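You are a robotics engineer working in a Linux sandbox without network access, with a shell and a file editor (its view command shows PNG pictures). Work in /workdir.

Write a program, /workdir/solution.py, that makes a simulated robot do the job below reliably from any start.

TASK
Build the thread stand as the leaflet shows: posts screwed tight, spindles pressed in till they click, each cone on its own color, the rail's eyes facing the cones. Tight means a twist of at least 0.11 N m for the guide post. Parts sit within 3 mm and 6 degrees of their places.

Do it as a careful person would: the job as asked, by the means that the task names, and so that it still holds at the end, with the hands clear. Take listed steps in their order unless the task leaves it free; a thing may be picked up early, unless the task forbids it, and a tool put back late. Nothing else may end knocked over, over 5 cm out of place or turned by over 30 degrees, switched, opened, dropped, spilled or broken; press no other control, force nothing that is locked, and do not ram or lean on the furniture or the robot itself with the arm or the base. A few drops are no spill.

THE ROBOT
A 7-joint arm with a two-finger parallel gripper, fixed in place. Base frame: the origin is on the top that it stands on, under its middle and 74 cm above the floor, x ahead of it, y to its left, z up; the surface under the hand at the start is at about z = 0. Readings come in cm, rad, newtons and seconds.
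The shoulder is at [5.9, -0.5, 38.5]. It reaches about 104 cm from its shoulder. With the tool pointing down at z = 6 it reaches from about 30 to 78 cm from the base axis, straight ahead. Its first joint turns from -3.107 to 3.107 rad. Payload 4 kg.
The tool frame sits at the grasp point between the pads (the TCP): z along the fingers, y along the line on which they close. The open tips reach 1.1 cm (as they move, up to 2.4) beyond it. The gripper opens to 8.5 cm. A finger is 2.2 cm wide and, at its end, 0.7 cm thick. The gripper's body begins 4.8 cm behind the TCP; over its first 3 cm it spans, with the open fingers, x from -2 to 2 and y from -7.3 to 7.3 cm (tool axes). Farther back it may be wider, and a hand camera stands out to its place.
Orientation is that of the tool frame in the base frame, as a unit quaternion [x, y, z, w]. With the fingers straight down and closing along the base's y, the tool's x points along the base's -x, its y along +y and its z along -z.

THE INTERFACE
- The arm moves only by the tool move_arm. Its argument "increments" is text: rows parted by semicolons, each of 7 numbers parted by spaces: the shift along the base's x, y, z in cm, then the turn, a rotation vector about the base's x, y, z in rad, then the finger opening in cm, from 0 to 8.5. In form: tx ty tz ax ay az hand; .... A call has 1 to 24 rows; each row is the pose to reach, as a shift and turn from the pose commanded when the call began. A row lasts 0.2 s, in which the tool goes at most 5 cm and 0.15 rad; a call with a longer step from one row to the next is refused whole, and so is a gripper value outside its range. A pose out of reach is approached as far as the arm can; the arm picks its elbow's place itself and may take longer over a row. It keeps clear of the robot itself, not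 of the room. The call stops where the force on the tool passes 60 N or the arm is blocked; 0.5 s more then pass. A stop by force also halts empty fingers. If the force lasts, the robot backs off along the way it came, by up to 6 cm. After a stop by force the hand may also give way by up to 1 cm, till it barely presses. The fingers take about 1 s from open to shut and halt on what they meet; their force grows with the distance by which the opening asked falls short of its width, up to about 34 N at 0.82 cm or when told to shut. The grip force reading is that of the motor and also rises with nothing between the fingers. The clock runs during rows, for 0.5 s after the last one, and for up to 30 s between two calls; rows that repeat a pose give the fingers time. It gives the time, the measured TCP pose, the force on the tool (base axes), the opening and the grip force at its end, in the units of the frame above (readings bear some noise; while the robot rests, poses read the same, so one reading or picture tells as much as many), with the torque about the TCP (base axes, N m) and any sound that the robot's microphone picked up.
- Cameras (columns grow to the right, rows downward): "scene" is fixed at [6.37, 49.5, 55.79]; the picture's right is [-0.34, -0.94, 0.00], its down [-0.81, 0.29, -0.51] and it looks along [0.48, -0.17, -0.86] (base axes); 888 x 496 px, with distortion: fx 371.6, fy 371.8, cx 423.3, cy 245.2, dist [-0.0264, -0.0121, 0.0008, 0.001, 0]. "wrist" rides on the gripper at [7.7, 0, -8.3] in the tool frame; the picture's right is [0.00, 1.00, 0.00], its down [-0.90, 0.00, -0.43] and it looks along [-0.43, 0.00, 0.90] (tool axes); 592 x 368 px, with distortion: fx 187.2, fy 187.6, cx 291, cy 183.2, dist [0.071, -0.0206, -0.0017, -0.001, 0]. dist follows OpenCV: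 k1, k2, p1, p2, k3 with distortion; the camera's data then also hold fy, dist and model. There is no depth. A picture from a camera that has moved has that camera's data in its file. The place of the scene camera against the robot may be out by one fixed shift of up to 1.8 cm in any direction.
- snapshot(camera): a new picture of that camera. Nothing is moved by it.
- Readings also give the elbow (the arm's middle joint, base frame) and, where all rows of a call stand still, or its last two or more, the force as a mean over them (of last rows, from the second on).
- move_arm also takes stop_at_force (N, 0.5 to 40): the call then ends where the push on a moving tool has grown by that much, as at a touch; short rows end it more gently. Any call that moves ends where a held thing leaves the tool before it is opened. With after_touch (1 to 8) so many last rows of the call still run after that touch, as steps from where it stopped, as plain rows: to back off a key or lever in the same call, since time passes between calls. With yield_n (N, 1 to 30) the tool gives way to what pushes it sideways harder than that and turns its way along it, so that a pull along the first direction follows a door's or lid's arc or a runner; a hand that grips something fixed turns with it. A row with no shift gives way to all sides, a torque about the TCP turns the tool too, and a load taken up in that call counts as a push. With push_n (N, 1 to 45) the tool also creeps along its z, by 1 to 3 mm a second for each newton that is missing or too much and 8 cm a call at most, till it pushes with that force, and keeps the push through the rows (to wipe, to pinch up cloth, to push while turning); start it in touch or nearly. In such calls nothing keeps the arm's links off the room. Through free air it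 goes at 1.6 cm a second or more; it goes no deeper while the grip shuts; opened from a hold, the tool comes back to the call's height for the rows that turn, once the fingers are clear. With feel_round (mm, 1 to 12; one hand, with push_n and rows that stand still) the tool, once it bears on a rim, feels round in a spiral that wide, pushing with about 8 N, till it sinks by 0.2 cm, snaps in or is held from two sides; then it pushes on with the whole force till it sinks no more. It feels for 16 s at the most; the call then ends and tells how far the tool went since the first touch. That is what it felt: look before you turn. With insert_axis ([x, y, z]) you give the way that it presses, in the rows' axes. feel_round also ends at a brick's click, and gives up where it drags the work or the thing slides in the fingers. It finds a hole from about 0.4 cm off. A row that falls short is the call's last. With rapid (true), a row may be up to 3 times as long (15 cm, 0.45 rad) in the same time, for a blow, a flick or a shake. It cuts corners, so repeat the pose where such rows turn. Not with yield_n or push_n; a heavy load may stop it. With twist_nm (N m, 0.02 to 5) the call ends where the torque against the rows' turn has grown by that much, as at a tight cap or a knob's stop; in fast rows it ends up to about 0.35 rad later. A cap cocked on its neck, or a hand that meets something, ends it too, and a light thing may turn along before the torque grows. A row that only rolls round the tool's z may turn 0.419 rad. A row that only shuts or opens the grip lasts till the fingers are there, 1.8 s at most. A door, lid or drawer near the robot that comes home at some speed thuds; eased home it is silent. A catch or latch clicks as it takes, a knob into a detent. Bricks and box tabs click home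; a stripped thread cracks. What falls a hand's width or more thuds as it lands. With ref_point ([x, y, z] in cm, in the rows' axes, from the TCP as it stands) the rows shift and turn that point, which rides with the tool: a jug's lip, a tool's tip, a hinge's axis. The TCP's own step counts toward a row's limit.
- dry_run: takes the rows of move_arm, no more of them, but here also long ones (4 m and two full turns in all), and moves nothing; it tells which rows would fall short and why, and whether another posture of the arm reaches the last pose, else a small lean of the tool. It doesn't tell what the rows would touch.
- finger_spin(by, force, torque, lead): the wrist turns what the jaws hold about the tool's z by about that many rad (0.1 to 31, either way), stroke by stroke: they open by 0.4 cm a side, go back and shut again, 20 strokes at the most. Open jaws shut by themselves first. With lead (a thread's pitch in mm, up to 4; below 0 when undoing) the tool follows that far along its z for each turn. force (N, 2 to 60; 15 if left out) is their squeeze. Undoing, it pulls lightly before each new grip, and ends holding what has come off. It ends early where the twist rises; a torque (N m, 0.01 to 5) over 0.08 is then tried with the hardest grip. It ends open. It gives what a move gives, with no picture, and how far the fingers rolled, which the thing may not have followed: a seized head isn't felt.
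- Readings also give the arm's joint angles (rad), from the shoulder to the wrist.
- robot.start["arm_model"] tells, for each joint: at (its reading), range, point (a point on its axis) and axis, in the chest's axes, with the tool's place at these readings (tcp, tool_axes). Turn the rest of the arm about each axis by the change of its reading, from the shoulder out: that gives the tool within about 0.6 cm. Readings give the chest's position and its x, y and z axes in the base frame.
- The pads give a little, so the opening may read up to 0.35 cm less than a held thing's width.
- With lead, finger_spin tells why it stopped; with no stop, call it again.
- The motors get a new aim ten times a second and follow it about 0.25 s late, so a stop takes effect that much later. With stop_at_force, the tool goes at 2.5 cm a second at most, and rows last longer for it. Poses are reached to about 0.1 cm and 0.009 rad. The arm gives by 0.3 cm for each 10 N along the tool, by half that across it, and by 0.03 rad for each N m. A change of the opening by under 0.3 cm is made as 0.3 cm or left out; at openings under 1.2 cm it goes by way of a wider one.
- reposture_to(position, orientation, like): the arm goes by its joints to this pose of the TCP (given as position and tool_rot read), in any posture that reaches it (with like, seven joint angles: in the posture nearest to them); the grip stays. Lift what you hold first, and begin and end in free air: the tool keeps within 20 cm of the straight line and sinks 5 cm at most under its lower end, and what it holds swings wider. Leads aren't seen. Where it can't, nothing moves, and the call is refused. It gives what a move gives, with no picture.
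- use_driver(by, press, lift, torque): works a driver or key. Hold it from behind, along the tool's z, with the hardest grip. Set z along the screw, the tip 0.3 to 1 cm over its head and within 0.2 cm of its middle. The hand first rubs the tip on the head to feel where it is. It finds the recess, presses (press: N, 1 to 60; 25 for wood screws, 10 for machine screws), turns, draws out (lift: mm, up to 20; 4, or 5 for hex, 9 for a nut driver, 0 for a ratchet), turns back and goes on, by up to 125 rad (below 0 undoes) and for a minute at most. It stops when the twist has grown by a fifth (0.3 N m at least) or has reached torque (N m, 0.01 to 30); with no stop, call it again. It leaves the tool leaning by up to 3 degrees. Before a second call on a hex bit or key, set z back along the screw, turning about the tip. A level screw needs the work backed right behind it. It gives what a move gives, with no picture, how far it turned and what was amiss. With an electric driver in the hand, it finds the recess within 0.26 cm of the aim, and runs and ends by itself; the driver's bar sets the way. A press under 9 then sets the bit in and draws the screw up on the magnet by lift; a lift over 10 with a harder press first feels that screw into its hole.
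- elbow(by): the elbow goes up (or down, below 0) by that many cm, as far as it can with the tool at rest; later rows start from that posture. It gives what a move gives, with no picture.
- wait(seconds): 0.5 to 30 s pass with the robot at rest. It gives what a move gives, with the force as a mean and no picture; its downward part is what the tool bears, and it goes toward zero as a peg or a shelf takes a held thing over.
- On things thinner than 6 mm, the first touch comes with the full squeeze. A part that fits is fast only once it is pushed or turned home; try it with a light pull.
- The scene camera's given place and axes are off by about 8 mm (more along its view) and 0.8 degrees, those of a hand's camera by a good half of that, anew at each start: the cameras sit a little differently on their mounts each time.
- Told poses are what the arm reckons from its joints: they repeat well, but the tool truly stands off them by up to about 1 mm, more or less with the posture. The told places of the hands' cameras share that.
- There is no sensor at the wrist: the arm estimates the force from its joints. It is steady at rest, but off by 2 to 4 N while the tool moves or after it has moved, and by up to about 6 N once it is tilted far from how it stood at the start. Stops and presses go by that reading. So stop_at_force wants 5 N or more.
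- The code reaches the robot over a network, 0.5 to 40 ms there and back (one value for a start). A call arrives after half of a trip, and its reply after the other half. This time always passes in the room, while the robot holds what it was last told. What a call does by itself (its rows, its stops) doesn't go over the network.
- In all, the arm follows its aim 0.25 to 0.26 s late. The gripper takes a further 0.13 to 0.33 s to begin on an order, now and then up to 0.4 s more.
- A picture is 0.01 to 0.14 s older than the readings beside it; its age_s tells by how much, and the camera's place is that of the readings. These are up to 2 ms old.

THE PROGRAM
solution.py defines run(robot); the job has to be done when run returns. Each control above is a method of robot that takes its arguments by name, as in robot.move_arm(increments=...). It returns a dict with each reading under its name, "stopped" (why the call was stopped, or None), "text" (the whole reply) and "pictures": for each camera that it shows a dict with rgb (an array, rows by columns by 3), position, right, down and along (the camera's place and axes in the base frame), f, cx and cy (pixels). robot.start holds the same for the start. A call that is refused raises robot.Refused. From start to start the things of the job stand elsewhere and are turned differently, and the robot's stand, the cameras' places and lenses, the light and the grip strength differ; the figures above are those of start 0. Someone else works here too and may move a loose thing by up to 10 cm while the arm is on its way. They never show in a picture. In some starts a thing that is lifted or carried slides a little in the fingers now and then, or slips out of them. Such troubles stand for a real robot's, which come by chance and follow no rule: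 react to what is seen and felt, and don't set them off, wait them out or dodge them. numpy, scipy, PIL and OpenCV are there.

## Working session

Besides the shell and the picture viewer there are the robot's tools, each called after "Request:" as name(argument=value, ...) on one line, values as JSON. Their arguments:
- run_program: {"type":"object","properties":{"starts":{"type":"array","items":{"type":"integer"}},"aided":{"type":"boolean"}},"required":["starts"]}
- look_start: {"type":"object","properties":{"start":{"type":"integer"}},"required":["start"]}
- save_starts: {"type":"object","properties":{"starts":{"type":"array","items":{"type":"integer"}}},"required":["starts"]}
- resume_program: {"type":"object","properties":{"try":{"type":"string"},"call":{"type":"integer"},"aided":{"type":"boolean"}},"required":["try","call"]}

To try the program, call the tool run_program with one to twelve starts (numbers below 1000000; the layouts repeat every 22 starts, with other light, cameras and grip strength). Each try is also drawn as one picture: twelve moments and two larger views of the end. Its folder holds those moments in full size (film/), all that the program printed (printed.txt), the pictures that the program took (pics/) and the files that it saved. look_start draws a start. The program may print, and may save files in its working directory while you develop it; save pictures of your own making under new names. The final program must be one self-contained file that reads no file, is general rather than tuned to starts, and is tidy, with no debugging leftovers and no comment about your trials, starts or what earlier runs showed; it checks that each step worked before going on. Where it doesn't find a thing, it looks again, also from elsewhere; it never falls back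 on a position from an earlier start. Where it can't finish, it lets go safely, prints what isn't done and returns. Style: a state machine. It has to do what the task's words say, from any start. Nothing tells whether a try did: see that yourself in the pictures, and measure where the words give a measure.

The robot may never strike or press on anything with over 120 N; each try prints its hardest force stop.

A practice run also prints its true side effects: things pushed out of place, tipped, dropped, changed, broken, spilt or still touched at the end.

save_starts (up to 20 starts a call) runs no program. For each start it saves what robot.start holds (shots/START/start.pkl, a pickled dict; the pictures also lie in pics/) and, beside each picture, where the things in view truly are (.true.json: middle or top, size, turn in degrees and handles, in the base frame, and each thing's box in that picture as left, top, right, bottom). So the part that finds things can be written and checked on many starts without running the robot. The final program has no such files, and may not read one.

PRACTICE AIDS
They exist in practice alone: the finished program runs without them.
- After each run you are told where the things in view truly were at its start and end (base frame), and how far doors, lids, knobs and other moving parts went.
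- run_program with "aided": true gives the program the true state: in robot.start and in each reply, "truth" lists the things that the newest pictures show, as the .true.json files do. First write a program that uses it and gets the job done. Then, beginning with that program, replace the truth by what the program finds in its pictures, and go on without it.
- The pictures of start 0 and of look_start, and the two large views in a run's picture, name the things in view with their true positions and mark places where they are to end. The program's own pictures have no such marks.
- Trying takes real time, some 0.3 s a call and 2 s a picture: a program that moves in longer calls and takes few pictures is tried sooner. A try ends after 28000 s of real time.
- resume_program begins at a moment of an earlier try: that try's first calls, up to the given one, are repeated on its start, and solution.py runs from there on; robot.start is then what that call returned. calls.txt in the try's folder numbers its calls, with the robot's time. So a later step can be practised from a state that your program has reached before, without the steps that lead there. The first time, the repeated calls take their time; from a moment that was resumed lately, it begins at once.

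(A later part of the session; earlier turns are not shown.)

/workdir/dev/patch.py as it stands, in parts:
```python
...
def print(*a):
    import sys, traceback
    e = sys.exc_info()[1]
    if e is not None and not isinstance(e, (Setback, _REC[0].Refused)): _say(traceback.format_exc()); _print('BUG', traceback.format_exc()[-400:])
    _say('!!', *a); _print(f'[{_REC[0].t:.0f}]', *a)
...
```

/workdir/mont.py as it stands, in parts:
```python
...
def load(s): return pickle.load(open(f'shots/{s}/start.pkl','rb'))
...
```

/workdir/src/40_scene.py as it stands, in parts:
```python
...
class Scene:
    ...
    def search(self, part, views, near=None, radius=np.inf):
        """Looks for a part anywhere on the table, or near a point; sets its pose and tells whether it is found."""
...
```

Request:
run_program(starts=[0,1,2,3,4,5,6,7,8,9,10,11], aided=true)

```text
start 0: the program ran to its end; ended at 560 s after 339 calls; force stops 0; side effects: none; picture: runs/022_start0/film.png
truly, at the start (base frame, cm): thread stand base middle [35.4, 42.1, 3.2], turned -37.0 degrees; quilting cone middle [33.7, 74.4, 6.0], turned -74.0 degrees; quilting cone middle [13.0, 56.8, 6.0], turned 27.0 degrees; quilting cone middle [7.6, 66.3, 6.0], turned 170.0 degrees; thread guide rail middle [57.1, 48.8, 2.0], turned -81.0 degrees; round pincushion middle [13.6, 75.7, 3.4], turned -57.0 degrees; cone spindle middle [63.4, 36.7, 5.6], turned -44.0 degrees; cone spindle middle [58.2, 31.2, 5.6], turned -44.0 degrees; cone spindle middle [53.1, 25.8, 5.6], turned -44.0 degrees; guide post middle [65.8, 26.1, 9.3], turned -44.0 degrees; guide post middle [59.6, 19.6, 9.3], turned -44.0 degrees; red cloth weight middle [26.5, -14.2, 5.0], turned -45.0 degrees
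truly, at the end (base frame, cm): thread stand base middle [35.4, 42.1, 3.2], turned -37.0 degrees; quilting cone middle [33.7, 74.4, 6.0], turned -74.0 degrees; quilting cone middle [13.0, 56.8, 6.0], turned 27.0 degrees; quilting cone middle [7.6, 66.3, 6.0], turned 170.0 degrees; thread guide rail middle [57.1, 48.8, 2.0], turned -81.0 degrees; round pincushion middle [13.6, 75.7, 3.4], turned -57.0 degrees; cone spindle middle [63.4, 36.7, 5.6], turned -44.0 degrees; cone spindle middle [46.9, 43.1, 2.0], turned 46.0 degrees; cone spindle middle [53.1, 25.8, 5.6], turned -44.0 degrees; guide post middle [65.8, 26.1, 9.3], turned -44.0 degrees; guide post middle [49.1, 52.9, 2.2], turned -137.0 degrees; thread stand project board middle [41.2, 49.6, 1.4], turned 136.0 degrees; thread stand leaflet middle [14.3, 29.1, 13.3], turned 132.0 degrees
[spindle to holder True] shoves 0; [guide post to base True] shoves 0; [spindle to holder True] shoves 3; [spindle to base True] OUT OF TIME
real 2501s cpu 106s calls 340 robot 560 {'snapshot': 114, 'dry_run': 167, 'move_arm': 1938, 'elbow': 10}

start 1: the program ran to its end; ended at 561 s after 342 calls; force stops 0; side effects: none; picture: runs/022_start1/film.png
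truly, at the start (base frame, cm): thread stand base middle [37.4, 40.5, 3.2], turned 135.0 degrees; quilting cone middle [1.7, 77.0, 2.2], turned 31.0 degrees; quilting cone middle [9.7, 60.2, 6.0], turned -157.0 degrees; quilting cone middle [32.9, 73.3, 6.0], turned 85.0 degrees; thread guide rail middle [48.7, 51.9, 2.0], turned 135.0 degrees; round pincushion middle [20.2, 80.4, 3.4], turned 100.0 degrees; cone spindle middle [62.5, 30.4, 5.6], turned -45.0 degrees; cone spindle middle [57.3, 25.1, 5.6], turned -45.0 degrees; cone spindle middle [52.0, 19.7, 5.6], turned -45.0 degrees; guide post middle [64.7, 19.8, 9.3], turned -45.0 degrees; guide post middle [58.4, 13.4, 9.3], turned -45.0 degrees
truly, at the end (base frame, cm): thread stand base middle [37.4, 40.6, 3.2], turned 135.0 degrees; quilting cone middle [1.7, 77.0, 2.2], turned 31.0 degrees; quilting cone middle [9.7, 60.2, 6.0], turned -157.0 degrees; quilting cone middle [32.9, 73.3, 6.0], turned 85.0 degrees; thread guide rail middle [43.6, 46.8, 2.0], turned 135.0 degrees; round pincushion middle [20.2, 80.4, 3.4], turned 100.0 degrees; cone spindle middle [62.5, 30.4, 5.6], turned -45.0 degrees; cone spindle middle [57.3, 25.1, 5.6], turned -45.0 degrees; cone spindle middle [27.4, 39.9, 2.0], turned 43.0 degrees; guide post middle [64.7, 19.8, 9.3], turned -45.0 degrees; guide post middle [36.8, 30.7, 2.2], turned 45.0 degrees; thread stand project board middle [40.6, 43.7, 1.4], turned 135.0 degrees
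[rail to base True] shoves 3; [spindle to base True] shoves 0; [guide post to base True] [376] shove: the hand met something on its way to the guide post
[408] shove: the hand met something on its way to the guide post
[433] shove: the hand met something on its way to the guide post
[466] shove: the hand met something on its way to the guide post
shoves 4; [rail to base True] OUT OF TIME
real 2578s cpu 118s calls 343 robot 561 {'snapshot': 126, 'dry_run': 179, 'move_arm': 1945, 'elbow': 41}

start 2: the program ran to its end; ended at 565 s after 355 calls; force stops 0; side effects: none; picture: runs/022_start2/film.png
truly, at the start (base frame, cm): thread stand base middle [48.3, 36.3, 3.2], turned 134.0 degrees; quilting cone middle [30.8, 57.1, 6.0], turned 16.0 degrees; quilting cone middle [49.6, 66.6, 6.0], turned -63.0 degrees; quilting cone middle [40.2, 64.9, 6.0], turned 132.0 degrees; thread guide rail middle [64.2, 39.9, 2.0], turned 115.0 degrees; round pincushion middle [24.1, 79.1, 2.2], turned -130.0 degrees; cone spindle middle [73.3, 25.8, 5.6], turned -46.0 degrees; cone spindle middle [68.0, 20.6, 5.6], turned -46.0 degrees; cone spindle middle [62.6, 15.3, 5.6], turned -46.0 degrees; guide post middle [75.3, 15.2, 9.3], turned -46.0 degrees; guide post middle [68.9, 8.9, 9.3], turned -46.0 degrees; thread stand leaflet middle [26.3, 19.5, 13.3], turned 133.0 degrees; thread stand project board middle [51.5, 39.5, 1.4], turned 134.0 degrees
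truly, at the end (base frame, cm): thread stand base middle [48.3, 36.3, 3.2], turned 134.0 degrees; quilting cone middle [30.8, 57.1, 6.0], turned 16.0 degrees; quilting cone middle [49.6, 66.6, 6.0], turned -63.0 degrees; quilting cone middle [40.2, 64.9, 6.0], turned 132.0 degrees; thread guide rail middle [58.1, 41.1, 2.0], turned 127.0 degrees; round pincushion middle [24.1, 79.1, 2.2], turned -130.0 degrees; cone spindle middle [36.3, 49.6, 2.0], turned -56.0 degrees; cone spindle middle [68.0, 20.6, 5.6], turned -46.0 degrees; cone spindle middle [62.6, 15.3, 5.6], turned -46.0 degrees; guide post middle [44.9, 50.4, 2.2], turned 44.0 degrees; guide post middle [68.9, 8.9, 9.3], turned -46.0 degrees; thread stand project board middle [51.5, 39.5, 1.4], turned 134.0 degrees; thread stand leaflet middle [26.3, 19.5, 13.3], turned 133.0 degrees
[spindle to base True] shoves 0; [guide post to base True] [247] shove: the hand met something on its way to the guide post
shoves 3; [spindle to base True] shoves 2; [rail to base True] shoves 1; [517] grip: the hand met something on its way to the spindle
shoves 0; [542] another part is not where it was
[guide post to base False] OUT OF TIME
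real 2562s cpu 118s calls 356 robot 565 {'snapshot': 120, 'dry_run': 157, 'move_arm': 1965, 'elbow': 46}

start 3: the program ran to its end; ended at 564 s after 350 calls; force stops 0; side effects: none; picture: runs/022_start3/film.png
truly, at the start (base frame, cm): thread stand base middle [36.4, 39.7, 3.2], turned 135.0 degrees; quilting cone middle [29.3, 70.0, 6.0], turned 46.0 degrees; quilting cone middle [6.2, 71.3, 6.0], turned 88.0 degrees; quilting cone middle [23.9, 77.8, 6.0], turned 151.0 degrees; thread guide rail middle [46.9, 54.1, 2.0], turned 174.0 degrees; round pincushion middle [36.0, 66.8, 3.4], turned 24.0 degrees; cone spindle middle [61.5, 29.4, 5.6], turned -45.0 degrees; cone spindle middle [56.2, 24.1, 5.6], turned -45.0 degrees; cone spindle middle [50.8, 18.8, 5.6], turned -45.0 degrees; guide post middle [63.6, 18.8, 9.3], turned -45.0 degrees; guide post middle [57.2, 12.4, 9.3], turned -45.0 degrees; thread stand leaflet middle [13.6, 20.0, 13.3], turned 132.0 degrees; thread stand project board middle [39.6, 42.9, 1.4], turned 135.0 degrees
truly, at the end (base frame, cm): thread stand base middle [36.4, 39.7, 3.2], turned 135.0 degrees; quilting cone middle [29.3, 70.0, 6.0], turned 46.0 degrees; quilting cone middle [6.2, 71.3, 6.0], turned 88.0 degrees; quilting cone middle [23.9, 77.8, 6.0], turned 151.0 degrees; thread guide rail middle [32.5, 56.3, 2.0], turned 140.0 degrees; round pincushion middle [36.0, 66.8, 3.4], turned 24.0 degrees; cone spindle middle [61.5, 29.4, 5.6], turned -45.0 degrees; cone spindle middle [48.1, 42.4, 2.0], turned -133.0 degrees; cone spindle middle [50.8, 18.8, 5.6], turned -45.0 degrees; guide post middle [63.6, 18.8, 9.3], turned -45.0 degrees; guide post middle [35.5, 30.1, 2.2],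 turned -135.0 degrees; thread stand project board middle [39.6, 42.9, 1.4], turned 135.0 degrees; thread stand leaflet middle [13.6, 20.0, 13.3], turned 132.0 degrees
[rail to base True] shoves 2; [spindle to base True] shoves 2; [guide post to base True] [389] shove: there is no way to grip the guide post
[406] shove: there is no way to grip the guide post
[426] shove: there is no way to grip the guide post
[444] shove: there is no way to grip the guide post
shoves 4; [480] the spindle is not seen where it was
[spindle to holder False] shoves 0; OUT OF TIME
real 2583s cpu 135s calls 351 robot 564 {'snapshot': 140, 'dry_run': 176, 'move_arm': 1928, 'elbow': 19}

start 4: the program ran to its end; ended at 563 s after 337 calls; force stops 0; side effects: none; picture: runs/022_start4/film.png
truly, at the start (base frame, cm): thread stand base middle [31.8, 44.6, 3.2], turned 135.0 degrees; quilting cone middle [18.4, 77.3, 6.0], turned -115.0 degrees; quilting cone middle [3.8, 66.9, 6.0], turned 141.0 degrees; quilting cone middle [28.3, 63.2, 6.0], turned 134.0 degrees; thread guide rail middle [43.1, 55.9, 2.0], turned 135.0 degrees; round pincushion middle [13.3, 45.8, 3.4], turned -131.0 degrees; cone spindle middle [56.9, 34.3, 5.6], turned -45.0 degrees; cone spindle middle [51.6, 29.0, 5.6], turned -45.0 degrees; cone spindle middle [46.3, 23.7, 5.6], turned -45.0 degrees; guide post middle [59.0, 23.7, 9.3], turned -45.0 degrees; guide post middle [52.7, 17.3, 9.3], turned -45.0 degrees; thread stand project board middle [35.0, 47.7, 1.4], turned 135.0 degrees; thread stand leaflet middle [13.6, 19.6, 13.3], turned 135.0 degrees
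truly, at the end (base frame, cm): thread stand base middle [31.8, 44.6, 3.2], turned 135.0 degrees; quilting cone middle [18.4, 77.3, 6.0], turned -115.0 degrees; quilting cone middle [3.8, 66.9, 6.0], turned 141.0 degrees; quilting cone middle [28.3, 63.2, 6.0], turned 134.0 degrees; thread guide rail middle [43.1, 55.9, 2.0], turned 135.0 degrees; round pincushion middle [13.3, 45.8, 3.4], turned -131.0 degrees; cone spindle middle [56.9, 34.3, 5.6], turned -45.0 degrees; cone spindle middle [53.5, 14.2, 2.0], turned 105.0 degrees; cone spindle middle [46.3, 23.7, 5.6], turned -45.0 degrees; guide post middle [31.1, 34.8, 2.2], turned -135.0 degrees; guide post middle [52.7, 17.3, 9.3], turned -45.0 degrees; thread stand project board middle [35.0, 47.7, 1.4], turned 135.0 degrees
[guide post to base True] shoves 2; [spindle to holder True] shoves 2; [346] another part is not where it was
[rail to base False] shoves 0; [374] another part is not where it was
[spindle to holder False] shoves 0; [guide post to base True] [466] shove: there is no way to grip the guide post
[484] shove: there is no way to grip the guide post
[502] shove: there is no way to grip the guide post
[520] shove: there is no way to grip the guide post
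shoves 4; [553] another part is not where it was
OUT OF TIME
real 2473s cpu 115s calls 338 robot 563 {'snapshot': 136, 'dry_run': 170, 'move_arm': 1858, 'elbow': 19}

start 5: the program ran to its end; ended at 562 s after 347 calls; force stops 0; side effects: none; picture: runs/022_start5/film.png
truly, at the start (base frame, cm): thread stand base middle [40.4, 43.0, 3.2], turned 135.0 degrees; quilting cone middle [21.9, 84.9, 6.0], turned -129.0 degrees; quilting cone middle [19.2, 48.0, 6.0], turned 109.0 degrees; quilting cone middle [36.1, 72.3, 6.0], turned -151.0 degrees; thread guide rail middle [51.8, 54.2, 2.0], turned 135.0 degrees; round pincushion middle [44.6, 70.8, 3.4], turned 144.0 degrees; cone spindle middle [65.4, 32.6, 5.6], turned -45.0 degrees; cone spindle middle [60.1, 27.3, 5.6], turned -45.0 degrees; cone spindle middle [54.7, 22.0, 5.6], turned -45.0 degrees; guide post middle [67.5, 22.0, 9.3], turned -45.0 degrees; guide post middle [61.0, 15.6, 9.3], turned -45.0 degrees; thread stand leaflet middle [14.4, 28.8, 13.3], turned 129.0 degrees
truly, at the end (base frame, cm): thread stand base middle [40.4, 43.0, 3.2], turned 135.0 degrees; quilting cone middle [21.9, 84.9, 6.0], turned -129.0 degrees; quilting cone middle [19.2, 48.0, 6.0], turned 109.0 degrees; quilting cone middle [36.1, 72.3, 6.0], turned -151.0 degrees; thread guide rail middle [52.2, 44.4, 2.0], turned 131.0 degrees; round pincushion middle [44.6, 70.8, 3.4], turned 144.0 degrees; cone spindle middle [65.4, 32.6, 5.6], turned -45.0 degrees; cone spindle middle [30.2, 42.1, 2.0], turned 42.0 degrees; guide post middle [35.3, 35.1, 2.2], turned 41.0 degrees; guide post middle [61.0, 15.6, 9.3], turned -45.0 degrees; thread stand project board middle [43.6, 46.2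, 1.4], turned 135.0 degrees; thread stand leaflet middle [14.4, 28.8, 13.3], turned 129.0 degrees
[spindle to base True] shoves 1; [177] another part is not where it was
[guide post to base False] shoves 0; [207] another part is not where it was
[rail to base False] shoves 0; [guide post to base True] shoves 3; [rail to base True] OUT OF TIME
real 2547s cpu 136s calls 348 robot 562 {'snapshot': 132, 'dry_run': 198, 'move_arm': 1870, 'elbow': 39}

start 6: the program ran to its end; ended at 295 s after 170 calls; force stops 0; side effects: stand spindle1 is still touched; picture: runs/022_start6/film.png
truly, at the start (base frame, cm): thread stand base middle [42.8, 38.2, 3.2], turned -41.0 degrees; quilting cone middle [17.9, 52.1, 6.0], turned -163.0 degrees; quilting cone middle [24.6, 60.5, 6.0], turned 70.0 degrees; quilting cone middle [40.3, 59.1, 6.0], turned 38.0 degrees; thread guide rail middle [58.2, 48.8, 2.0], turned 106.0 degrees; round pincushion middle [24.7, 75.1, 3.4], turned -166.0 degrees; cone spindle middle [67.5, 30.8, 5.6], turned -45.0 degrees; cone spindle middle [62.2, 25.5, 5.6], turned -45.0 degrees; cone spindle middle [56.9, 20.2, 5.6], turned -45.0 degrees; guide post middle [69.6, 20.2, 9.3], turned -45.0 degrees; guide post middle [63.3, 13.8, 9.3], turned -45.0 degrees; thread stand leaflet middle [16.8, 25.9, 13.3], turned 142.0 degrees; thread stand project board middle [45.6, 44.2, 1.4], turned 135.0 degrees
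truly, at the end (base frame, cm): thread stand base middle [42.8, 38.2, 3.2], turned -41.0 degrees; quilting cone middle [17.9, 52.1, 6.0], turned -163.0 degrees; quilting cone middle [24.6, 60.5, 6.0], turned 70.0 degrees; quilting cone middle [40.3, 59.1, 6.0], turned 38.0 degrees; thread guide rail middle [58.2, 48.8, 2.0], turned 106.0 degrees; round pincushion middle [24.7, 75.1, 3.4], turned -166.0 degrees; cone spindle middle [52.4, 46.2, 4.1], turned -91.0 degrees; cone spindle middle [62.2, 25.5, 5.6], turned -45.0 degrees; cone spindle middle [56.9, 20.2, 5.6], turned -45.0 degrees; guide post middle [55.3, 38.2, 2.2], turned 42.0 degrees; guide post middle [63.3, 13.8, 9.3], turned -45.0 degrees; thread stand project board middle [45.6, 44.2, 1.4], turned 135.0 degrees; thread stand leaflet middle [16.8, 25.9, 13.3], turned 142.0 degrees
[guide post to base True] shoves 4; [276] inspect: there is no place to look from
[285] inspect: there is no place to look from
shoves 0; [295] Not done: a guide post screwed onto its stud; a guide post screwed onto its stud; a spindle pressed into the blue ring; a spindle pressed into the yellow ring; a spindle pressed into the pink ring; the pink cone on its spindle; the yellow cone on its spindle; the blue cone on its spindle; the pincushion in the brass ring; the rail on the posts' pins
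real 1589s cpu 88s calls 170 robot 295 {'snapshot': 63, 'dry_run': 116, 'move_arm': 1143, 'elbow': 17}

start 7: the program ran to its end; ended at 563 s after 324 calls; force stops 0; side effects: none; picture: runs/022_start7/film.png
truly, at the start (base frame, cm): thread stand base middle [38.7, 41.7, 3.2], turned 134.0 degrees; quilting cone middle [11.2, 70.2, 6.0], turned 125.0 degrees; quilting cone middle [23.7, 67.1, 6.0], turned 17.0 degrees; quilting cone middle [41.5, 68.8, 6.0], turned 75.0 degrees; thread guide rail middle [51.9, 53.2, 2.0], turned -26.0 degrees; round pincushion middle [29.4, 82.9, 3.4], turned -10.0 degrees; cone spindle middle [64.0, 34.3, 5.6], turned -45.0 degrees; cone spindle middle [58.7, 29.0, 5.6], turned -45.0 degrees; cone spindle middle [53.4, 23.7, 5.6], turned -45.0 degrees; guide post middle [66.1, 23.7, 9.3], turned -45.0 degrees; guide post middle [59.8, 17.3, 9.3], turned -45.0 degrees; thread stand leaflet middle [15.2, 25.6, 13.3], turned 126.0 degrees; thread stand project board middle [42.1, 47.7, 1.4], turned 135.0 degrees; red cloth weight middle [26.5, -14.2, 5.0], turned -45.0 degrees; folded baby t-shirt middle [24.2, -16.5, 3.0], turned -44.0 degrees
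truly, at the end (base frame, cm): thread stand base middle [38.7, 41.7, 3.2], turned 134.0 degrees; quilting cone middle [11.2, 70.2, 6.0], turned 125.0 degrees; quilting cone middle [23.7, 67.1, 6.0], turned 17.0 degrees; quilting cone middle [41.5, 68.8, 6.0], turned 75.0 degrees; thread guide rail middle [51.9, 53.2, 2.0], turned -26.0 degrees; round pincushion middle [29.4, 82.9, 3.4], turned -10.0 degrees; cone spindle middle [64.0, 34.3, 5.6], turned -45.0 degrees; cone spindle middle [58.7, 29.0, 5.6], turned -45.0 degrees; cone spindle middle [59.7, 13.8, 2.0], turned -89.0 degrees; guide post middle [50.8, 42.3, 2.2], turned -131.0 degrees; guide post middle [59.4, 16.4, 9.3], turned -45.0 degrees; red cloth weight middle [26.5, -14.2, 5.0], turned -45.0 degrees; thread stand project board middle [42.1, 47.7, 1.4], turned 135.0 degrees
[spindle to holder True] shoves 0; [guide post to base True] shoves 0; [spindle to holder True] shoves 2; [371] another part is not where it was
[spindle to holder False] shoves 0; [400] grip: the hand met something on its way to the guide post
shoves 0; [426] another part is not where it was
[spindle to holder False] shoves 0; [464] another part is not where it was
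[spindle to holder False] shoves 0; [494] grip: the hand met something on its way to the guide post
shoves 0; [522] another part is not where it was
[spindle to holder False] shoves 0; OUT OF TIME
real 2476s cpu 102s calls 325 robot 562 {'snapshot': 123, 'dry_run': 158, 'move_arm': 1928}

start 8: the program ran to its end; ended at 562 s after 339 calls; force stops 0; side effects: none; picture: runs/022_start8/film.png
truly, at the start (base frame, cm): thread stand base middle [32.8, 45.2, 3.2], turned 136.0 degrees; quilting cone middle [8.4, 71.8, 6.0], turned -8.0 degrees; quilting cone middle [13.4, 49.3, 6.0], turned -127.0 degrees; quilting cone middle [27.9, 79.4, 6.0], turned 175.0 degrees; thread guide rail middle [42.9, 58.3, 2.0], turned 156.0 degrees; round pincushion middle [32.0, 70.7, 3.4], turned 116.0 degrees; cone spindle middle [58.0, 35.2, 5.6], turned -44.0 degrees; cone spindle middle [52.7, 29.9, 5.6], turned -44.0 degrees; cone spindle middle [47.5, 24.5, 5.6], turned -44.0 degrees; guide post middle [60.2, 24.6, 9.3], turned -44.0 degrees; guide post middle [53.9, 18.2, 9.3], turned -44.0 degrees; thread stand leaflet middle [17.2, 19.0, 13.3], turned 130.0 degrees
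truly, at the end (base frame, cm): thread stand base middle [32.8, 45.2, 3.2], turned 136.0 degrees; quilting cone middle [8.4, 71.8, 6.0], turned -8.0 degrees; quilting cone middle [13.4, 49.3, 6.0], turned -127.0 degrees; quilting cone middle [27.9, 79.4, 6.0], turned 175.0 degrees; thread guide rail middle [45.0, 45.7, 2.0], turned 134.0 degrees; round pincushion middle [32.0, 70.7, 3.4], turned 116.0 degrees; cone spindle middle [58.0, 35.2, 5.6], turned -44.0 degrees; cone spindle middle [18.6, 56.4, 2.0], turned -32.0 degrees; cone spindle middle [47.5, 24.5, 5.6], turned -44.0 degrees; guide post middle [60.2, 24.6, 9.3], turned -44.0 degrees; guide post middle [53.9, 18.2, 9.3], turned -44.0 degrees; thread stand project board middle [35.9, 48.4, 1.4], turned 136.0 degrees; thread stand leaflet middle [17.2, 19.0, 13.3], turned 130.0 degrees
[rail to base True] shoves 4; [spindle to holder True] shoves 2; [spindle to base True] shoves 2; OUT OF TIME
real 2571s cpu 113s calls 340 robot 562 {'snapshot': 120, 'dry_run': 177, 'move_arm': 1950, 'elbow': 21}

start 9: the program ran to its end; ended at 562 s after 361 calls; force stops 0; side effects: none; picture: runs/022_start9/film.png
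truly, at the start (base frame, cm): thread stand base middle [37.1, 46.3, 3.2], turned 135.0 degrees; quilting cone middle [17.0, 50.7, 6.0], turned 132.0 degrees; quilting cone middle [9.8, 62.0, 6.0], turned 4.0 degrees; quilting cone middle [33.8, 76.1, 6.0], turned -71.0 degrees; thread guide rail middle [47.9, 61.9, 2.0], turned -40.0 degrees; round pincushion middle [21.4, 62.2, 3.4], turned -144.0 degrees; cone spindle middle [62.2, 36.0, 5.6], turned -45.0 degrees; cone spindle middle [56.9, 30.7, 5.6], turned -45.0 degrees; cone spindle middle [51.6, 25.4, 5.6], turned -45.0 degrees; guide post middle [64.3, 25.4, 9.3], turned -45.0 degrees; guide post middle [57.9, 19.0, 9.3], turned -45.0 degrees; thread stand leaflet middle [16.4, 26.8, 13.3], turned 135.0 degrees; thread stand project board middle [40.3, 49.5, 1.4], turned 135.0 degrees
truly, at the end (base frame, cm): thread stand base middle [37.1, 46.3, 3.2], turned 135.0 degrees; quilting cone middle [17.0, 50.7, 6.0], turned 132.0 degrees; quilting cone middle [9.8, 62.0, 6.0], turned 4.0 degrees; quilting cone middle [33.8, 76.1, 6.0], turned -71.0 degrees; thread guide rail middle [43.7, 52.9, 2.0], turned -46.0 degrees; round pincushion middle [21.4, 62.2, 3.4], turned -144.0 degrees; cone spindle middle [62.2, 36.0, 5.6], turned -45.0 degrees; cone spindle middle [36.4, 36.4, 2.0], turned -117.0 degrees; cone spindle middle [51.6, 25.4, 5.6], turned -45.0 degrees; guide post middle [64.3, 25.4, 9.3], turned -45.0 degrees; guide post middle [52.8, 61.8, 2.2], turned -132.0 degrees; thread stand project board middle [40.3, 49.5, 1.4], turned 135.0 degrees; thread stand leaflet middle [16.4, 26.8, 13.3], turned 135.0 degrees
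[90] carry: the spindle slipped out of the fingers
shoves 0; [rail to base True] shoves 0; [spindle to base True] shoves 0; [guide post to rail False] shoves 0; [spindle to base True] [338] shove: there is no way to grip the spindle
[363] shove: there is no way to grip the spindle
OUT OF TIME
real 2430s cpu 137s calls 362 robot 562 {'snapshot': 156, 'dry_run': 264, 'move_arm': 1666, 'elbow': 18}

start 10: the program ran to its end; ended at 561 s after 336 calls; force stops 0; side effects: stand rail is still touched; picture: runs/022_start10/film.png
truly, at the start (base frame, cm): thread stand base middle [39.4, 46.0, 3.2], turned 135.0 degrees; quilting cone middle [21.1, 85.5, 6.0], turned -86.0 degrees; quilting cone middle [18.9, 58.7, 6.0], turned -158.0 degrees; quilting cone middle [13.0, 73.9, 6.0], turned -46.0 degrees; thread guide rail middle [46.6, 57.8, 2.0], turned 138.0 degrees; round pincushion middle [30.5, 81.0, 3.4], turned 87.0 degrees; cone spindle middle [64.5, 35.7, 5.6], turned -45.0 degrees; cone spindle middle [59.1, 30.4, 5.6], turned -45.0 degrees; cone spindle middle [53.8, 25.2, 5.6], turned -45.0 degrees; guide post middle [66.6, 25.1, 9.3], turned -45.0 degrees; guide post middle [60.2, 18.8, 9.3], turned -45.0 degrees; thread stand leaflet middle [24.2, 20.0, 13.3], turned 136.0 degrees; thread stand project board middle [42.6, 49.2, 1.4], turned 135.0 degrees
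truly, at the end (base frame, cm): thread stand base middle [39.4, 46.0, 3.2], turned 135.0 degrees; quilting cone middle [21.1, 85.5, 6.0], turned -86.0 degrees; quilting cone middle [18.9, 58.7, 6.0], turned -158.0 degrees; quilting cone middle [13.0, 73.9, 6.0], turned -46.0 degrees; thread guide rail middle [48.1, 54.8, 3.8], turned 134.0 degrees; round pincushion middle [30.5, 81.0, 3.4], turned 87.0 degrees; cone spindle middle [64.5, 35.7, 5.6], turned -45.0 degrees; cone spindle middle [59.1, 30.4, 5.6], turned -45.0 degrees; cone spindle middle [65.4, 20.0, 2.0], turned -56.0 degrees; guide post middle [66.6, 25.1, 9.3], turned -45.0 degrees; guide post middle [60.2, 18.8, 9.3], turned -45.0 degrees; thread stand project board middle [42.6, 49.2, 1.4], turned 135.0 degrees; thread stand leaflet middle [24.2, 20.0, 13.3], turned 136.0 degrees
[spindle to holder True] shoves 2; [rail to base True] shoves 3; [spindle to holder True] shoves 4; OUT OF TIME
real 2602s cpu 100s calls 337 robot 561 {'snapshot': 103, 'dry_run': 152, 'move_arm': 2049, 'elbow': 34}

start 11: the program ran to its end; ended at 566 s after 344 calls; force stops 0; side effects: none; picture: runs/022_start11/film.png
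truly, at the start (base frame, cm): thread stand base middle [47.3, 31.6, 3.2], turned 122.0 degrees; quilting cone middle [27.3, 70.5, 6.0], turned 61.0 degrees; quilting cone middle [23.4, 45.1, 6.0], turned -7.0 degrees; quilting cone middle [12.2, 73.9, 2.2], turned 37.0 degrees; thread guide rail middle [55.6, 45.1, 2.0], turned 135.0 degrees; round pincushion middle [36.4, 73.0, 3.4], turned 73.0 degrees; cone spindle middle [69.6, 23.7, 5.6], turned -45.0 degrees; cone spindle middle [64.3, 18.3, 5.6], turned -45.0 degrees; cone spindle middle [59.0, 13.0, 5.6], turned -45.0 degrees; guide post middle [71.8, 13.1, 9.3], turned -45.0 degrees; guide post middle [65.4, 6.7, 9.3], turned -45.0 degrees; thread stand leaflet middle [26.5, 14.0, 13.3], turned 135.0 degrees
truly, at the end (base frame, cm): thread stand base middle [47.3, 31.6, 3.2], turned 122.0 degrees; quilting cone middle [27.3, 70.5, 6.0], turned 61.0 degrees; quilting cone middle [23.4, 45.1, 6.0], turned -7.0 degrees; quilting cone middle [12.2, 73.9, 2.2], turned 37.0 degrees; thread guide rail middle [54.5, 44.4, 2.0], turned 135.0 degrees; round pincushion middle [36.4, 73.0, 3.4], turned 73.0 degrees; cone spindle middle [40.0, 29.3, 2.0], turned 37.0 degrees; cone spindle middle [64.3, 18.3, 5.6], turned -45.0 degrees; cone spindle middle [59.0, 13.0, 5.6], turned -45.0 degrees; guide post middle [71.8, 13.1, 9.3], turned -45.0 degrees; guide post middle [65.4, 6.7, 9.3], turned -45.0 degrees; thread stand leaflet middle [26.5, 14.0, 13.3], turned 135.0 degrees; thread stand project board middle [47.6, 37.0, 1.4], turned 135.0 degrees
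[spindle to base True] [129] shove: there is no way to grip the spindle
shoves 2; [187] another part is not where it was
[guide post to base False] shoves 0; [216] another part is not where it was
[rail to base True] shoves 0; [267] the spindle is not seen where it was
[spindle to holder False] OUT OF TIME
real 2349s cpu 147s calls 345 robot 566 {'snapshot': 156, 'dry_run': 313, 'move_arm': 1529, 'elbow': 44}
```

```bash
cd /workdir && cat > dev/shoves.py <<'E'
import sys,glob,re,pickle,numpy as np
np.set_printoptions(suppress=True,precision=1)
NM={'post':'guide post','spindle':'cone spindle','rail':'thread guide rail'}
for d in sorted(glob.glob(f'/workdir/runs/{sys.argv[1]}_start*'),key=lambda d:int(d.split('start')[-1])):
    t=open(d+'/trace.txt').read().split('\n'); L=pickle.load(open(d+'/log.pkl','rb')); print(d.split('/')[-1])
    for i,l in enumerate(t):
        if 'FREED' in l or 'SIDEPUSH' in l: print('  ',l.strip()[:40])
        if not l.startswith('== shove'): continue
        n=int(re.search(r'#(\d+)',l).group(1)); name=l.split(' q=')[0].split()[-1]
        if 'None' in t[i+1]: print('      #',n,name,'no stroke'); continue
        v=[np.array(x.split(),float) for x in re.findall(r'\[([^\]]*)\]',t[i+1])]; p0,by=v[:2]
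        j=i+1
        while j<len(t) and not t[j].startswith('=='): j+=1
        if j==len(t): continue
        m=int(re.search(r'#(\d+)',t[j]).group(1))
        def tr(ns,near):
            for k in ns:
                if k<len(L) and isinstance(L[k][2],dict):
                    T=[x for x in L[k][2].get('truth') or [] if x['name']==NM[name] and np.linalg.norm(np.array(x['centre'])-near)<16 and x['centre'][2]<5]
                    if T and L[k][0]=='snapshot': return min(T,key=lambda x:np.linalg.norm(np.array(x['centre'])-near))
        a=tr(range(n,0,-1),p0); b=tr(range(m,m+30),np.array(a['centre'])+by/2)
        if not b: continue
        ah=(np.array(a['centre'])-p0)[:2]; yaw=np.radians(a['yaw']+(0 if name=='rail' else 90)); ax=np.array([np.cos(yaw),np.sin(yaw)]); ax*=np.sign(ax@ah); lat=np.array([-ax[1],ax[0]]); sg=np.sign(lat@by[:2]) or 1
        dd=(np.array(b['centre'])-a['centre'])[:2]; stops=[x[x.index('#'):x.index('#')+5]+x[x.index('F ['):].split(' w ')[0] for x in t[i+2:j] if 'stopped' in x]
        print(f"      #{n} {name} by {ax@by[:2]:.1f}/{abs(lat@by[:2]):.1f}",t[i+1].split(']')[-1],f"z{p0[2]:.1f} -> moved {ax@dd:.1f}/{sg*lat@dd:.1f} turned {-sg*((b['yaw']-a['yaw']+90)%180-90):.0f}",*stops)
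E
python3 dev/shoves.py 022
```

```text
022_start0
   SIDEPUSH spindle holder 3.72736609020222
   FREED 0
   SIDEPUSH guide post base 2.9610606244356
   FREED 0
   SIDEPUSH spindle holder 3.06210877378144
      #166 spindle by 2.2/3.3  veer -62 turn -90 tilt 0 roll -60 z4.0 -> moved 0.7/0.3 turned 11
      #185 spindle by 2.0/3.5  veer -62 turn 0 tilt 14 roll 66 z4.1 -> moved 0.2/0.1 turned 0
      #203 spindle by 3.0/2.7  veer -45 turn 90 tilt 0 roll 128 z4.0 -> moved 2.7/1.0 turned 12
   FREED 3
   SIDEPUSH spindle base 3.0376366360829135
      #266 spindle by 10.2/4.1  veer -22 turn -90 tilt 14 roll 9 z4.1 -> moved 0.7/0.3 turned 3
      #285 spindle by 2.9/2.7  veer 45 turn 90 tilt 14 roll -1 z4.1 -> moved 1.3/0.0 turned 11
      #303 spindle by 2.0/3.4  veer 62 turn 0 tilt 0 roll -101 z4.0 -> moved 0.6/0.1 turned 1
      #321 spindle by 2.0/3.5  veer 62 turn 90 tilt 0 roll -11 z4.0 -> moved 0.8/0.1 turned -1
022_start1
   SIDEPUSH rail base 3.4834115023159575 Tr
      #76 rail by 10.2/4.1  veer -22 turn -90 tilt 14 roll 6 z4.1 -> moved 7.2/0.4 turned 3
      #96 rail by 4.9/5.0  veer 45 turn 90 tilt 0 roll -22 z4.0 -> moved 2.8/0.1 turned -0
      #114 rail by 10.2/4.2  veer -22 turn -90 tilt 0 roll 6 z4.0 -> moved 7.4/0.1 turned 2
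   FREED 3
   SIDEPUSH spindle base 3.303387707587544 
   FREED 0
   SIDEPUSH guide post base 0.1359698134916
      #224 post by 2.8/2.8  veer 45 turn -180 tilt 14 roll -45 z4.1 -> moved 0.0/0.0 turned -0 #228 F [0.7, -1.1, 0.4]
      #240 post by 2.8/2.8  veer 45 turn -0 tilt 14 roll 56 z4.1 -> moved 0.0/0.0 turned -0 #245 F [2.7, 1.6, 2.7]
      #257 post by 6.5/2.6  veer -22 turn -180 tilt 14 roll 44 z4.1 -> moved 0.0/0.0 turned 0 #261 F [3.2, 0.1, 1.5]
      #273 post by 6.5/2.6  veer -22 turn 0 tilt 14 roll -55 z4.1 -> moved 0.0/0.0 turned 0 #278 F [-0.3, -1.6, 1.9]
   FREED 4
   SIDEPUSH rail base 3.565317026767309 Tru
022_start2
   SIDEPUSH spindle base 3.155295798690946 
   FREED 0
   SIDEPUSH guide post base 6.0156249359212
      #119 post by 10.2/4.1  veer -22 turn -90 tilt 0 roll 7 z4.0 -> moved 2.8/0.0 turned 1
      #138 post by 6.5/2.7  veer -22 turn 0 tilt 0 roll 94 z4.0 -> moved 0.0/0.0 turned 0 #142 F [-2.3, -0.8, 2.9]
      #154 post by 6.5/2.7  veer -22 turn -90 tilt 0 roll 4 z4.0 -> moved 3.3/0.1 turned 1
   FREED 3
   SIDEPUSH spindle base 2.9618238684482403
      #217 spindle by 2.0/3.5  veer 62 turn 90 tilt 0 roll 69 z4.0 -> moved 0.6/0.2 turned 4
      #236 spindle by 2.0/3.4  veer 62 turn -90 tilt 0 roll -115 z4.0 -> moved 0.6/0.3 turned 5
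   FREED 2
   SIDEPUSH rail base 3.5640453759444033 Tr
      #296 rail by 2.8/2.8  veer 45 turn -180 tilt 0 roll 76 z4.0 -> moved 3.3/0.8 turned 2
   FREED 1
   FREED 0
   SIDEPUSH guide post base -14.75680674658
022_start3
   SIDEPUSH rail base 3.5711288382861572 Tr
      #78 rail by 10.2/4.2  veer -22 turn -90 tilt 14 roll 5 z4.1 -> moved 7.2/0.4 turned 2
      #97 rail by 10.2/4.1  veer -22 turn -90 tilt 0 roll 2 z4.0 -> moved 7.3/0.0 turned 3
   FREED 2
   SIDEPUSH spindle base 4.309046386225643 
      #160 spindle by 10.3/3.7  veer 22 turn 90 tilt 14 roll -6 z4.1 -> moved 2.0/0.5 turned 7
      #179 spindle by 10.3/4.0  veer 22 turn 90 tilt 0 roll -11 z4.0 -> moved 5.8/0.7 turned 9
   FREED 2
   SIDEPUSH guide post base 0.0464559228607
      # 242 post no stroke
      # 253 post no stroke
      # 264 post no stroke
      # 275 post no stroke
   FREED 4
   SIDEPUSH spindle holder -26.975881066547
   FREED 0
022_start4
   SIDEPUSH guide post base 0.0041493906551
      #75 post by 2.8/2.8  veer -45 turn 90 tilt 14 roll -16 z4.1 -> moved 1.7/0.1 turned 1
      #93 post by 2.8/2.8  veer -45 turn 180 tilt 14 roll 42 z4.1 -> moved 3.0/1.2 turned 6
   FREED 2
   SIDEPUSH spindle holder 2.43115019793313
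      #155 spindle by 6.5/2.5  veer 22 turn -180 tilt 0 roll 21 z4.0 -> moved 4.2/0.4 turned 9
      #173 spindle by 2.9/2.8  veer 45 turn -180 tilt 0 roll 15 z4.0 -> moved 2.6/0.2 turned 20
   FREED 2
   SIDEPUSH rail base 7.149471366276055 Fal
   FREED 0
   SIDEPUSH spindle holder -1.4818248439950
   FREED 0
   SIDEPUSH guide post base 2.9072778112412
      # 281 post no stroke
      # 292 post no stroke
      # 303 post no stroke
      # 314 post no stroke
   FREED 4
022_start5
   SIDEPUSH spindle base 0.0139707919497376
      #76 spindle by 2.8/2.8  veer -62 turn 180 tilt 0 roll 80 z4.0 -> moved 1.1/-0.0 turned 0
   FREED 1
   SIDEPUSH guide post base -11.98934909790
   FREED 0
   SIDEPUSH rail base 7.223065638706823 Fal
   FREED 0
   SIDEPUSH guide post base 3.2803769187165
      #179 post by 1.9/3.5  veer 62 turn 180 tilt 14 roll -49 z4.1 -> moved 1.2/0.6 turned 2
      #197 post by 1.9/3.5  veer 62 turn 0 tilt 14 roll 60 z4.1 -> moved 1.2/0.2 turned -0
      #216 post by 1.9/3.5  veer 62 turn -180 tilt 14 roll -50 z4.1 -> moved 1.3/0.8 turned 3
   FREED 3
   SIDEPUSH rail base 3.736159725222828 Tru
      #308 rail by 10.2/4.1  veer 22 turn 90 tilt 0 roll -18 z4.0 -> moved 2.6/-0.1 turned 1 #314 F [0.6, -1.8, -1.6]
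      #323 rail by 4.9/5.0  veer 45 turn 90 tilt 0 roll -16 z4.0 -> moved 2.0/0.1 turned -0
022_start6
   SIDEPUSH guide post base 2.8041853986507
      #76 post by 2.8/2.8  veer 45 turn 90 tilt 14 roll -5 z4.1 -> moved 1.4/0.1 turned 1
      #94 post by 5.0/4.9  veer 45 turn -180 tilt 0 roll 84 z4.0 -> moved 2.1/0.5 turned 4
      #112 post by 2.8/2.8  veer 45 turn 90 tilt 0 roll -8 z4.0 -> moved 2.3/0.3 turned 1
      #131 post by 2.8/2.8  veer 45 turn 90 tilt 0 roll -6 z4.0 -> moved 2.1/0.4 turned 1
   FREED 4
   FREED 0
022_start7
   SIDEPUSH spindle holder 4.24601520691916
   FREED 0
   SIDEPUSH guide post base 3.2286200746872
   FREED 0
   SIDEPUSH spindle holder 2.84223142284164
      #168 spindle by 2.6/3.1  veer 45 turn -180 tilt 0 roll 25 z4.0 -> moved 1.2/0.2 turned 4
      #187 spindle by 6.2/3.2  veer 22 turn 90 tilt 0 roll -68 z4.0 -> moved 5.6/0.7 turned 34
   FREED 2
   SIDEPUSH spindle holder -1.5599174278406
   FREED 0
   FREED 0
   SIDEPUSH spindle holder -1.5657121306541
   FREED 0
   SIDEPUSH spindle holder -1.5535357570955
   FREED 0
   FREED 0
   SIDEPUSH spindle holder -1.5759017006244
   FREED 0
022_start8
   SIDEPUSH rail base 3.6762718882520358 Tr
      #76 rail by 4.9/5.0  veer 45 turn 90 tilt 0 roll -24 z4.0 -> moved 2.0/0.0 turned -0
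      #95 rail by 4.9/5.0  veer 45 turn 90 tilt 0 roll -23 z4.0 -> moved 2.1/0.1 turned -0
      #115 rail by 4.9/5.0  veer 45 turn 90 tilt 0 roll -21 z4.0 -> moved 2.3/0.1 turned -0
      #134 rail by 5.0/4.9  veer 45 turn 90 tilt 0 roll -20 z4.0 -> moved 2.1/-0.1 turned 1
   FREED 4
   SIDEPUSH spindle holder 1.35849609291852
      #203 spindle by 6.8/1.7  veer -22 turn -90 tilt 14 roll -43 z4.2 -> moved 3.1/-0.7 turned 15
      #221 spindle by 6.7/2.1  veer -22 turn -90 tilt 14 roll -37 z4.2 -> moved 5.6/-1.2 turned 28
   FREED 2
   SIDEPUSH spindle base 2.9546098272206613
      #285 spindle by 3.5/1.9  veer -45 turn -90 tilt 14 roll 52 z4.1 -> moved 1.0/-0.0 turned 18
      #312 spindle by 2.2/3.4  veer -62 turn 90 tilt 0 roll -113 z4.0 -> moved 0.9/0.4 turned 11
   FREED 2
022_start9
   FREED 0
   SIDEPUSH rail base 1.795074674762637 Tru
   FREED 0
   SIDEPUSH spindle base 3.080700539910354 
   FREED 0
   SIDEPUSH guide post rail 9.0067483105377
   FREED 0
   SIDEPUSH spindle base 2.9210485273878 Tr
      # 220 spindle no stroke
      # 237 spindle no stroke
022_start10
   SIDEPUSH spindle holder 2.17853408996722
      #77 spindle by 1.2/3.8  veer -45 turn -90 tilt 14 roll -40 z4.1 -> moved 0.6/0.8 turned -32
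      #96 spindle by 3.3/2.3  veer -45 turn -90 tilt 14 roll -37 z4.1 -> moved 2.5/1.4 turned -17
   FREED 2
   SIDEPUSH rail base 3.38498426126499 True
      #157 rail by 10.2/4.1  veer 22 turn 90 tilt 0 roll -20 z4.0 -> moved 7.3/0.5 turned 3
      #173 rail by 2.8/2.8  veer -45 turn -90 tilt 0 roll 8 z4.0 -> moved 2.5/0.0 turned 0
      #188 rail by 3.7/1.5  veer 22 turn 180 tilt 0 roll 72 z4.0 -> moved 4.2/0.3 turned 1
   FREED 3
   SIDEPUSH spindle holder 3.21073831252896
      #251 spindle by 2.8/2.8  veer -62 turn -90 tilt 14 roll -42 z4.1 -> moved 0.1/-0.1 turned 0
      #270 spindle by 2.8/2.8  veer -62 turn -90 tilt 14 roll -42 z4.1 -> moved 0.1/0.1 turned 0
      #288 spindle by 2.8/2.8  veer -62 turn -90 tilt 14 roll -42 z4.1 -> moved 0.0/0.0 turned 1
      #306 spindle by 2.8/2.9  veer -62 turn -90 tilt 14 roll -41 z4.1 -> moved 0.0/0.0 turned 0
   FREED 4
022_start11
   SIDEPUSH spindle base -0.266400357460124Traceback (most recent call last):
  File "/workdir/dev/shoves.py", line 11, in <module>
    v=[np.array(x.split(),float) for x in re.findall(r'\[([^\]]*)\]',t[i+1])]; p0,by=v[:2]
                                                                               ^^^^^
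ValueError: not enough values to unpack (expected 2, got 0)
```

```bash
cd /workdir && ls && wc -l src/* && cat build.sh
```

```text
__pycache__
build.sh
dev
mont.py
pics
runs
shots
show.sh
solution.py
src
start0
up.py
v
   102 src/10_geometry.py
   237 src/20_shapes.py
   316 src/30_vision.py
   290 src/40_scene.py
   307 src/50_arm.py
   289 src/60_plan.py
   510 src/70_job.py
  2051 total
#!/bin/bash
cd /workdir; cat src/*.py > solution.py
if [ "$1" != final ]; then cat dev/patch.py >> solution.py; fi
python3 -m py_compile solution.py && wc -l solution.py
```

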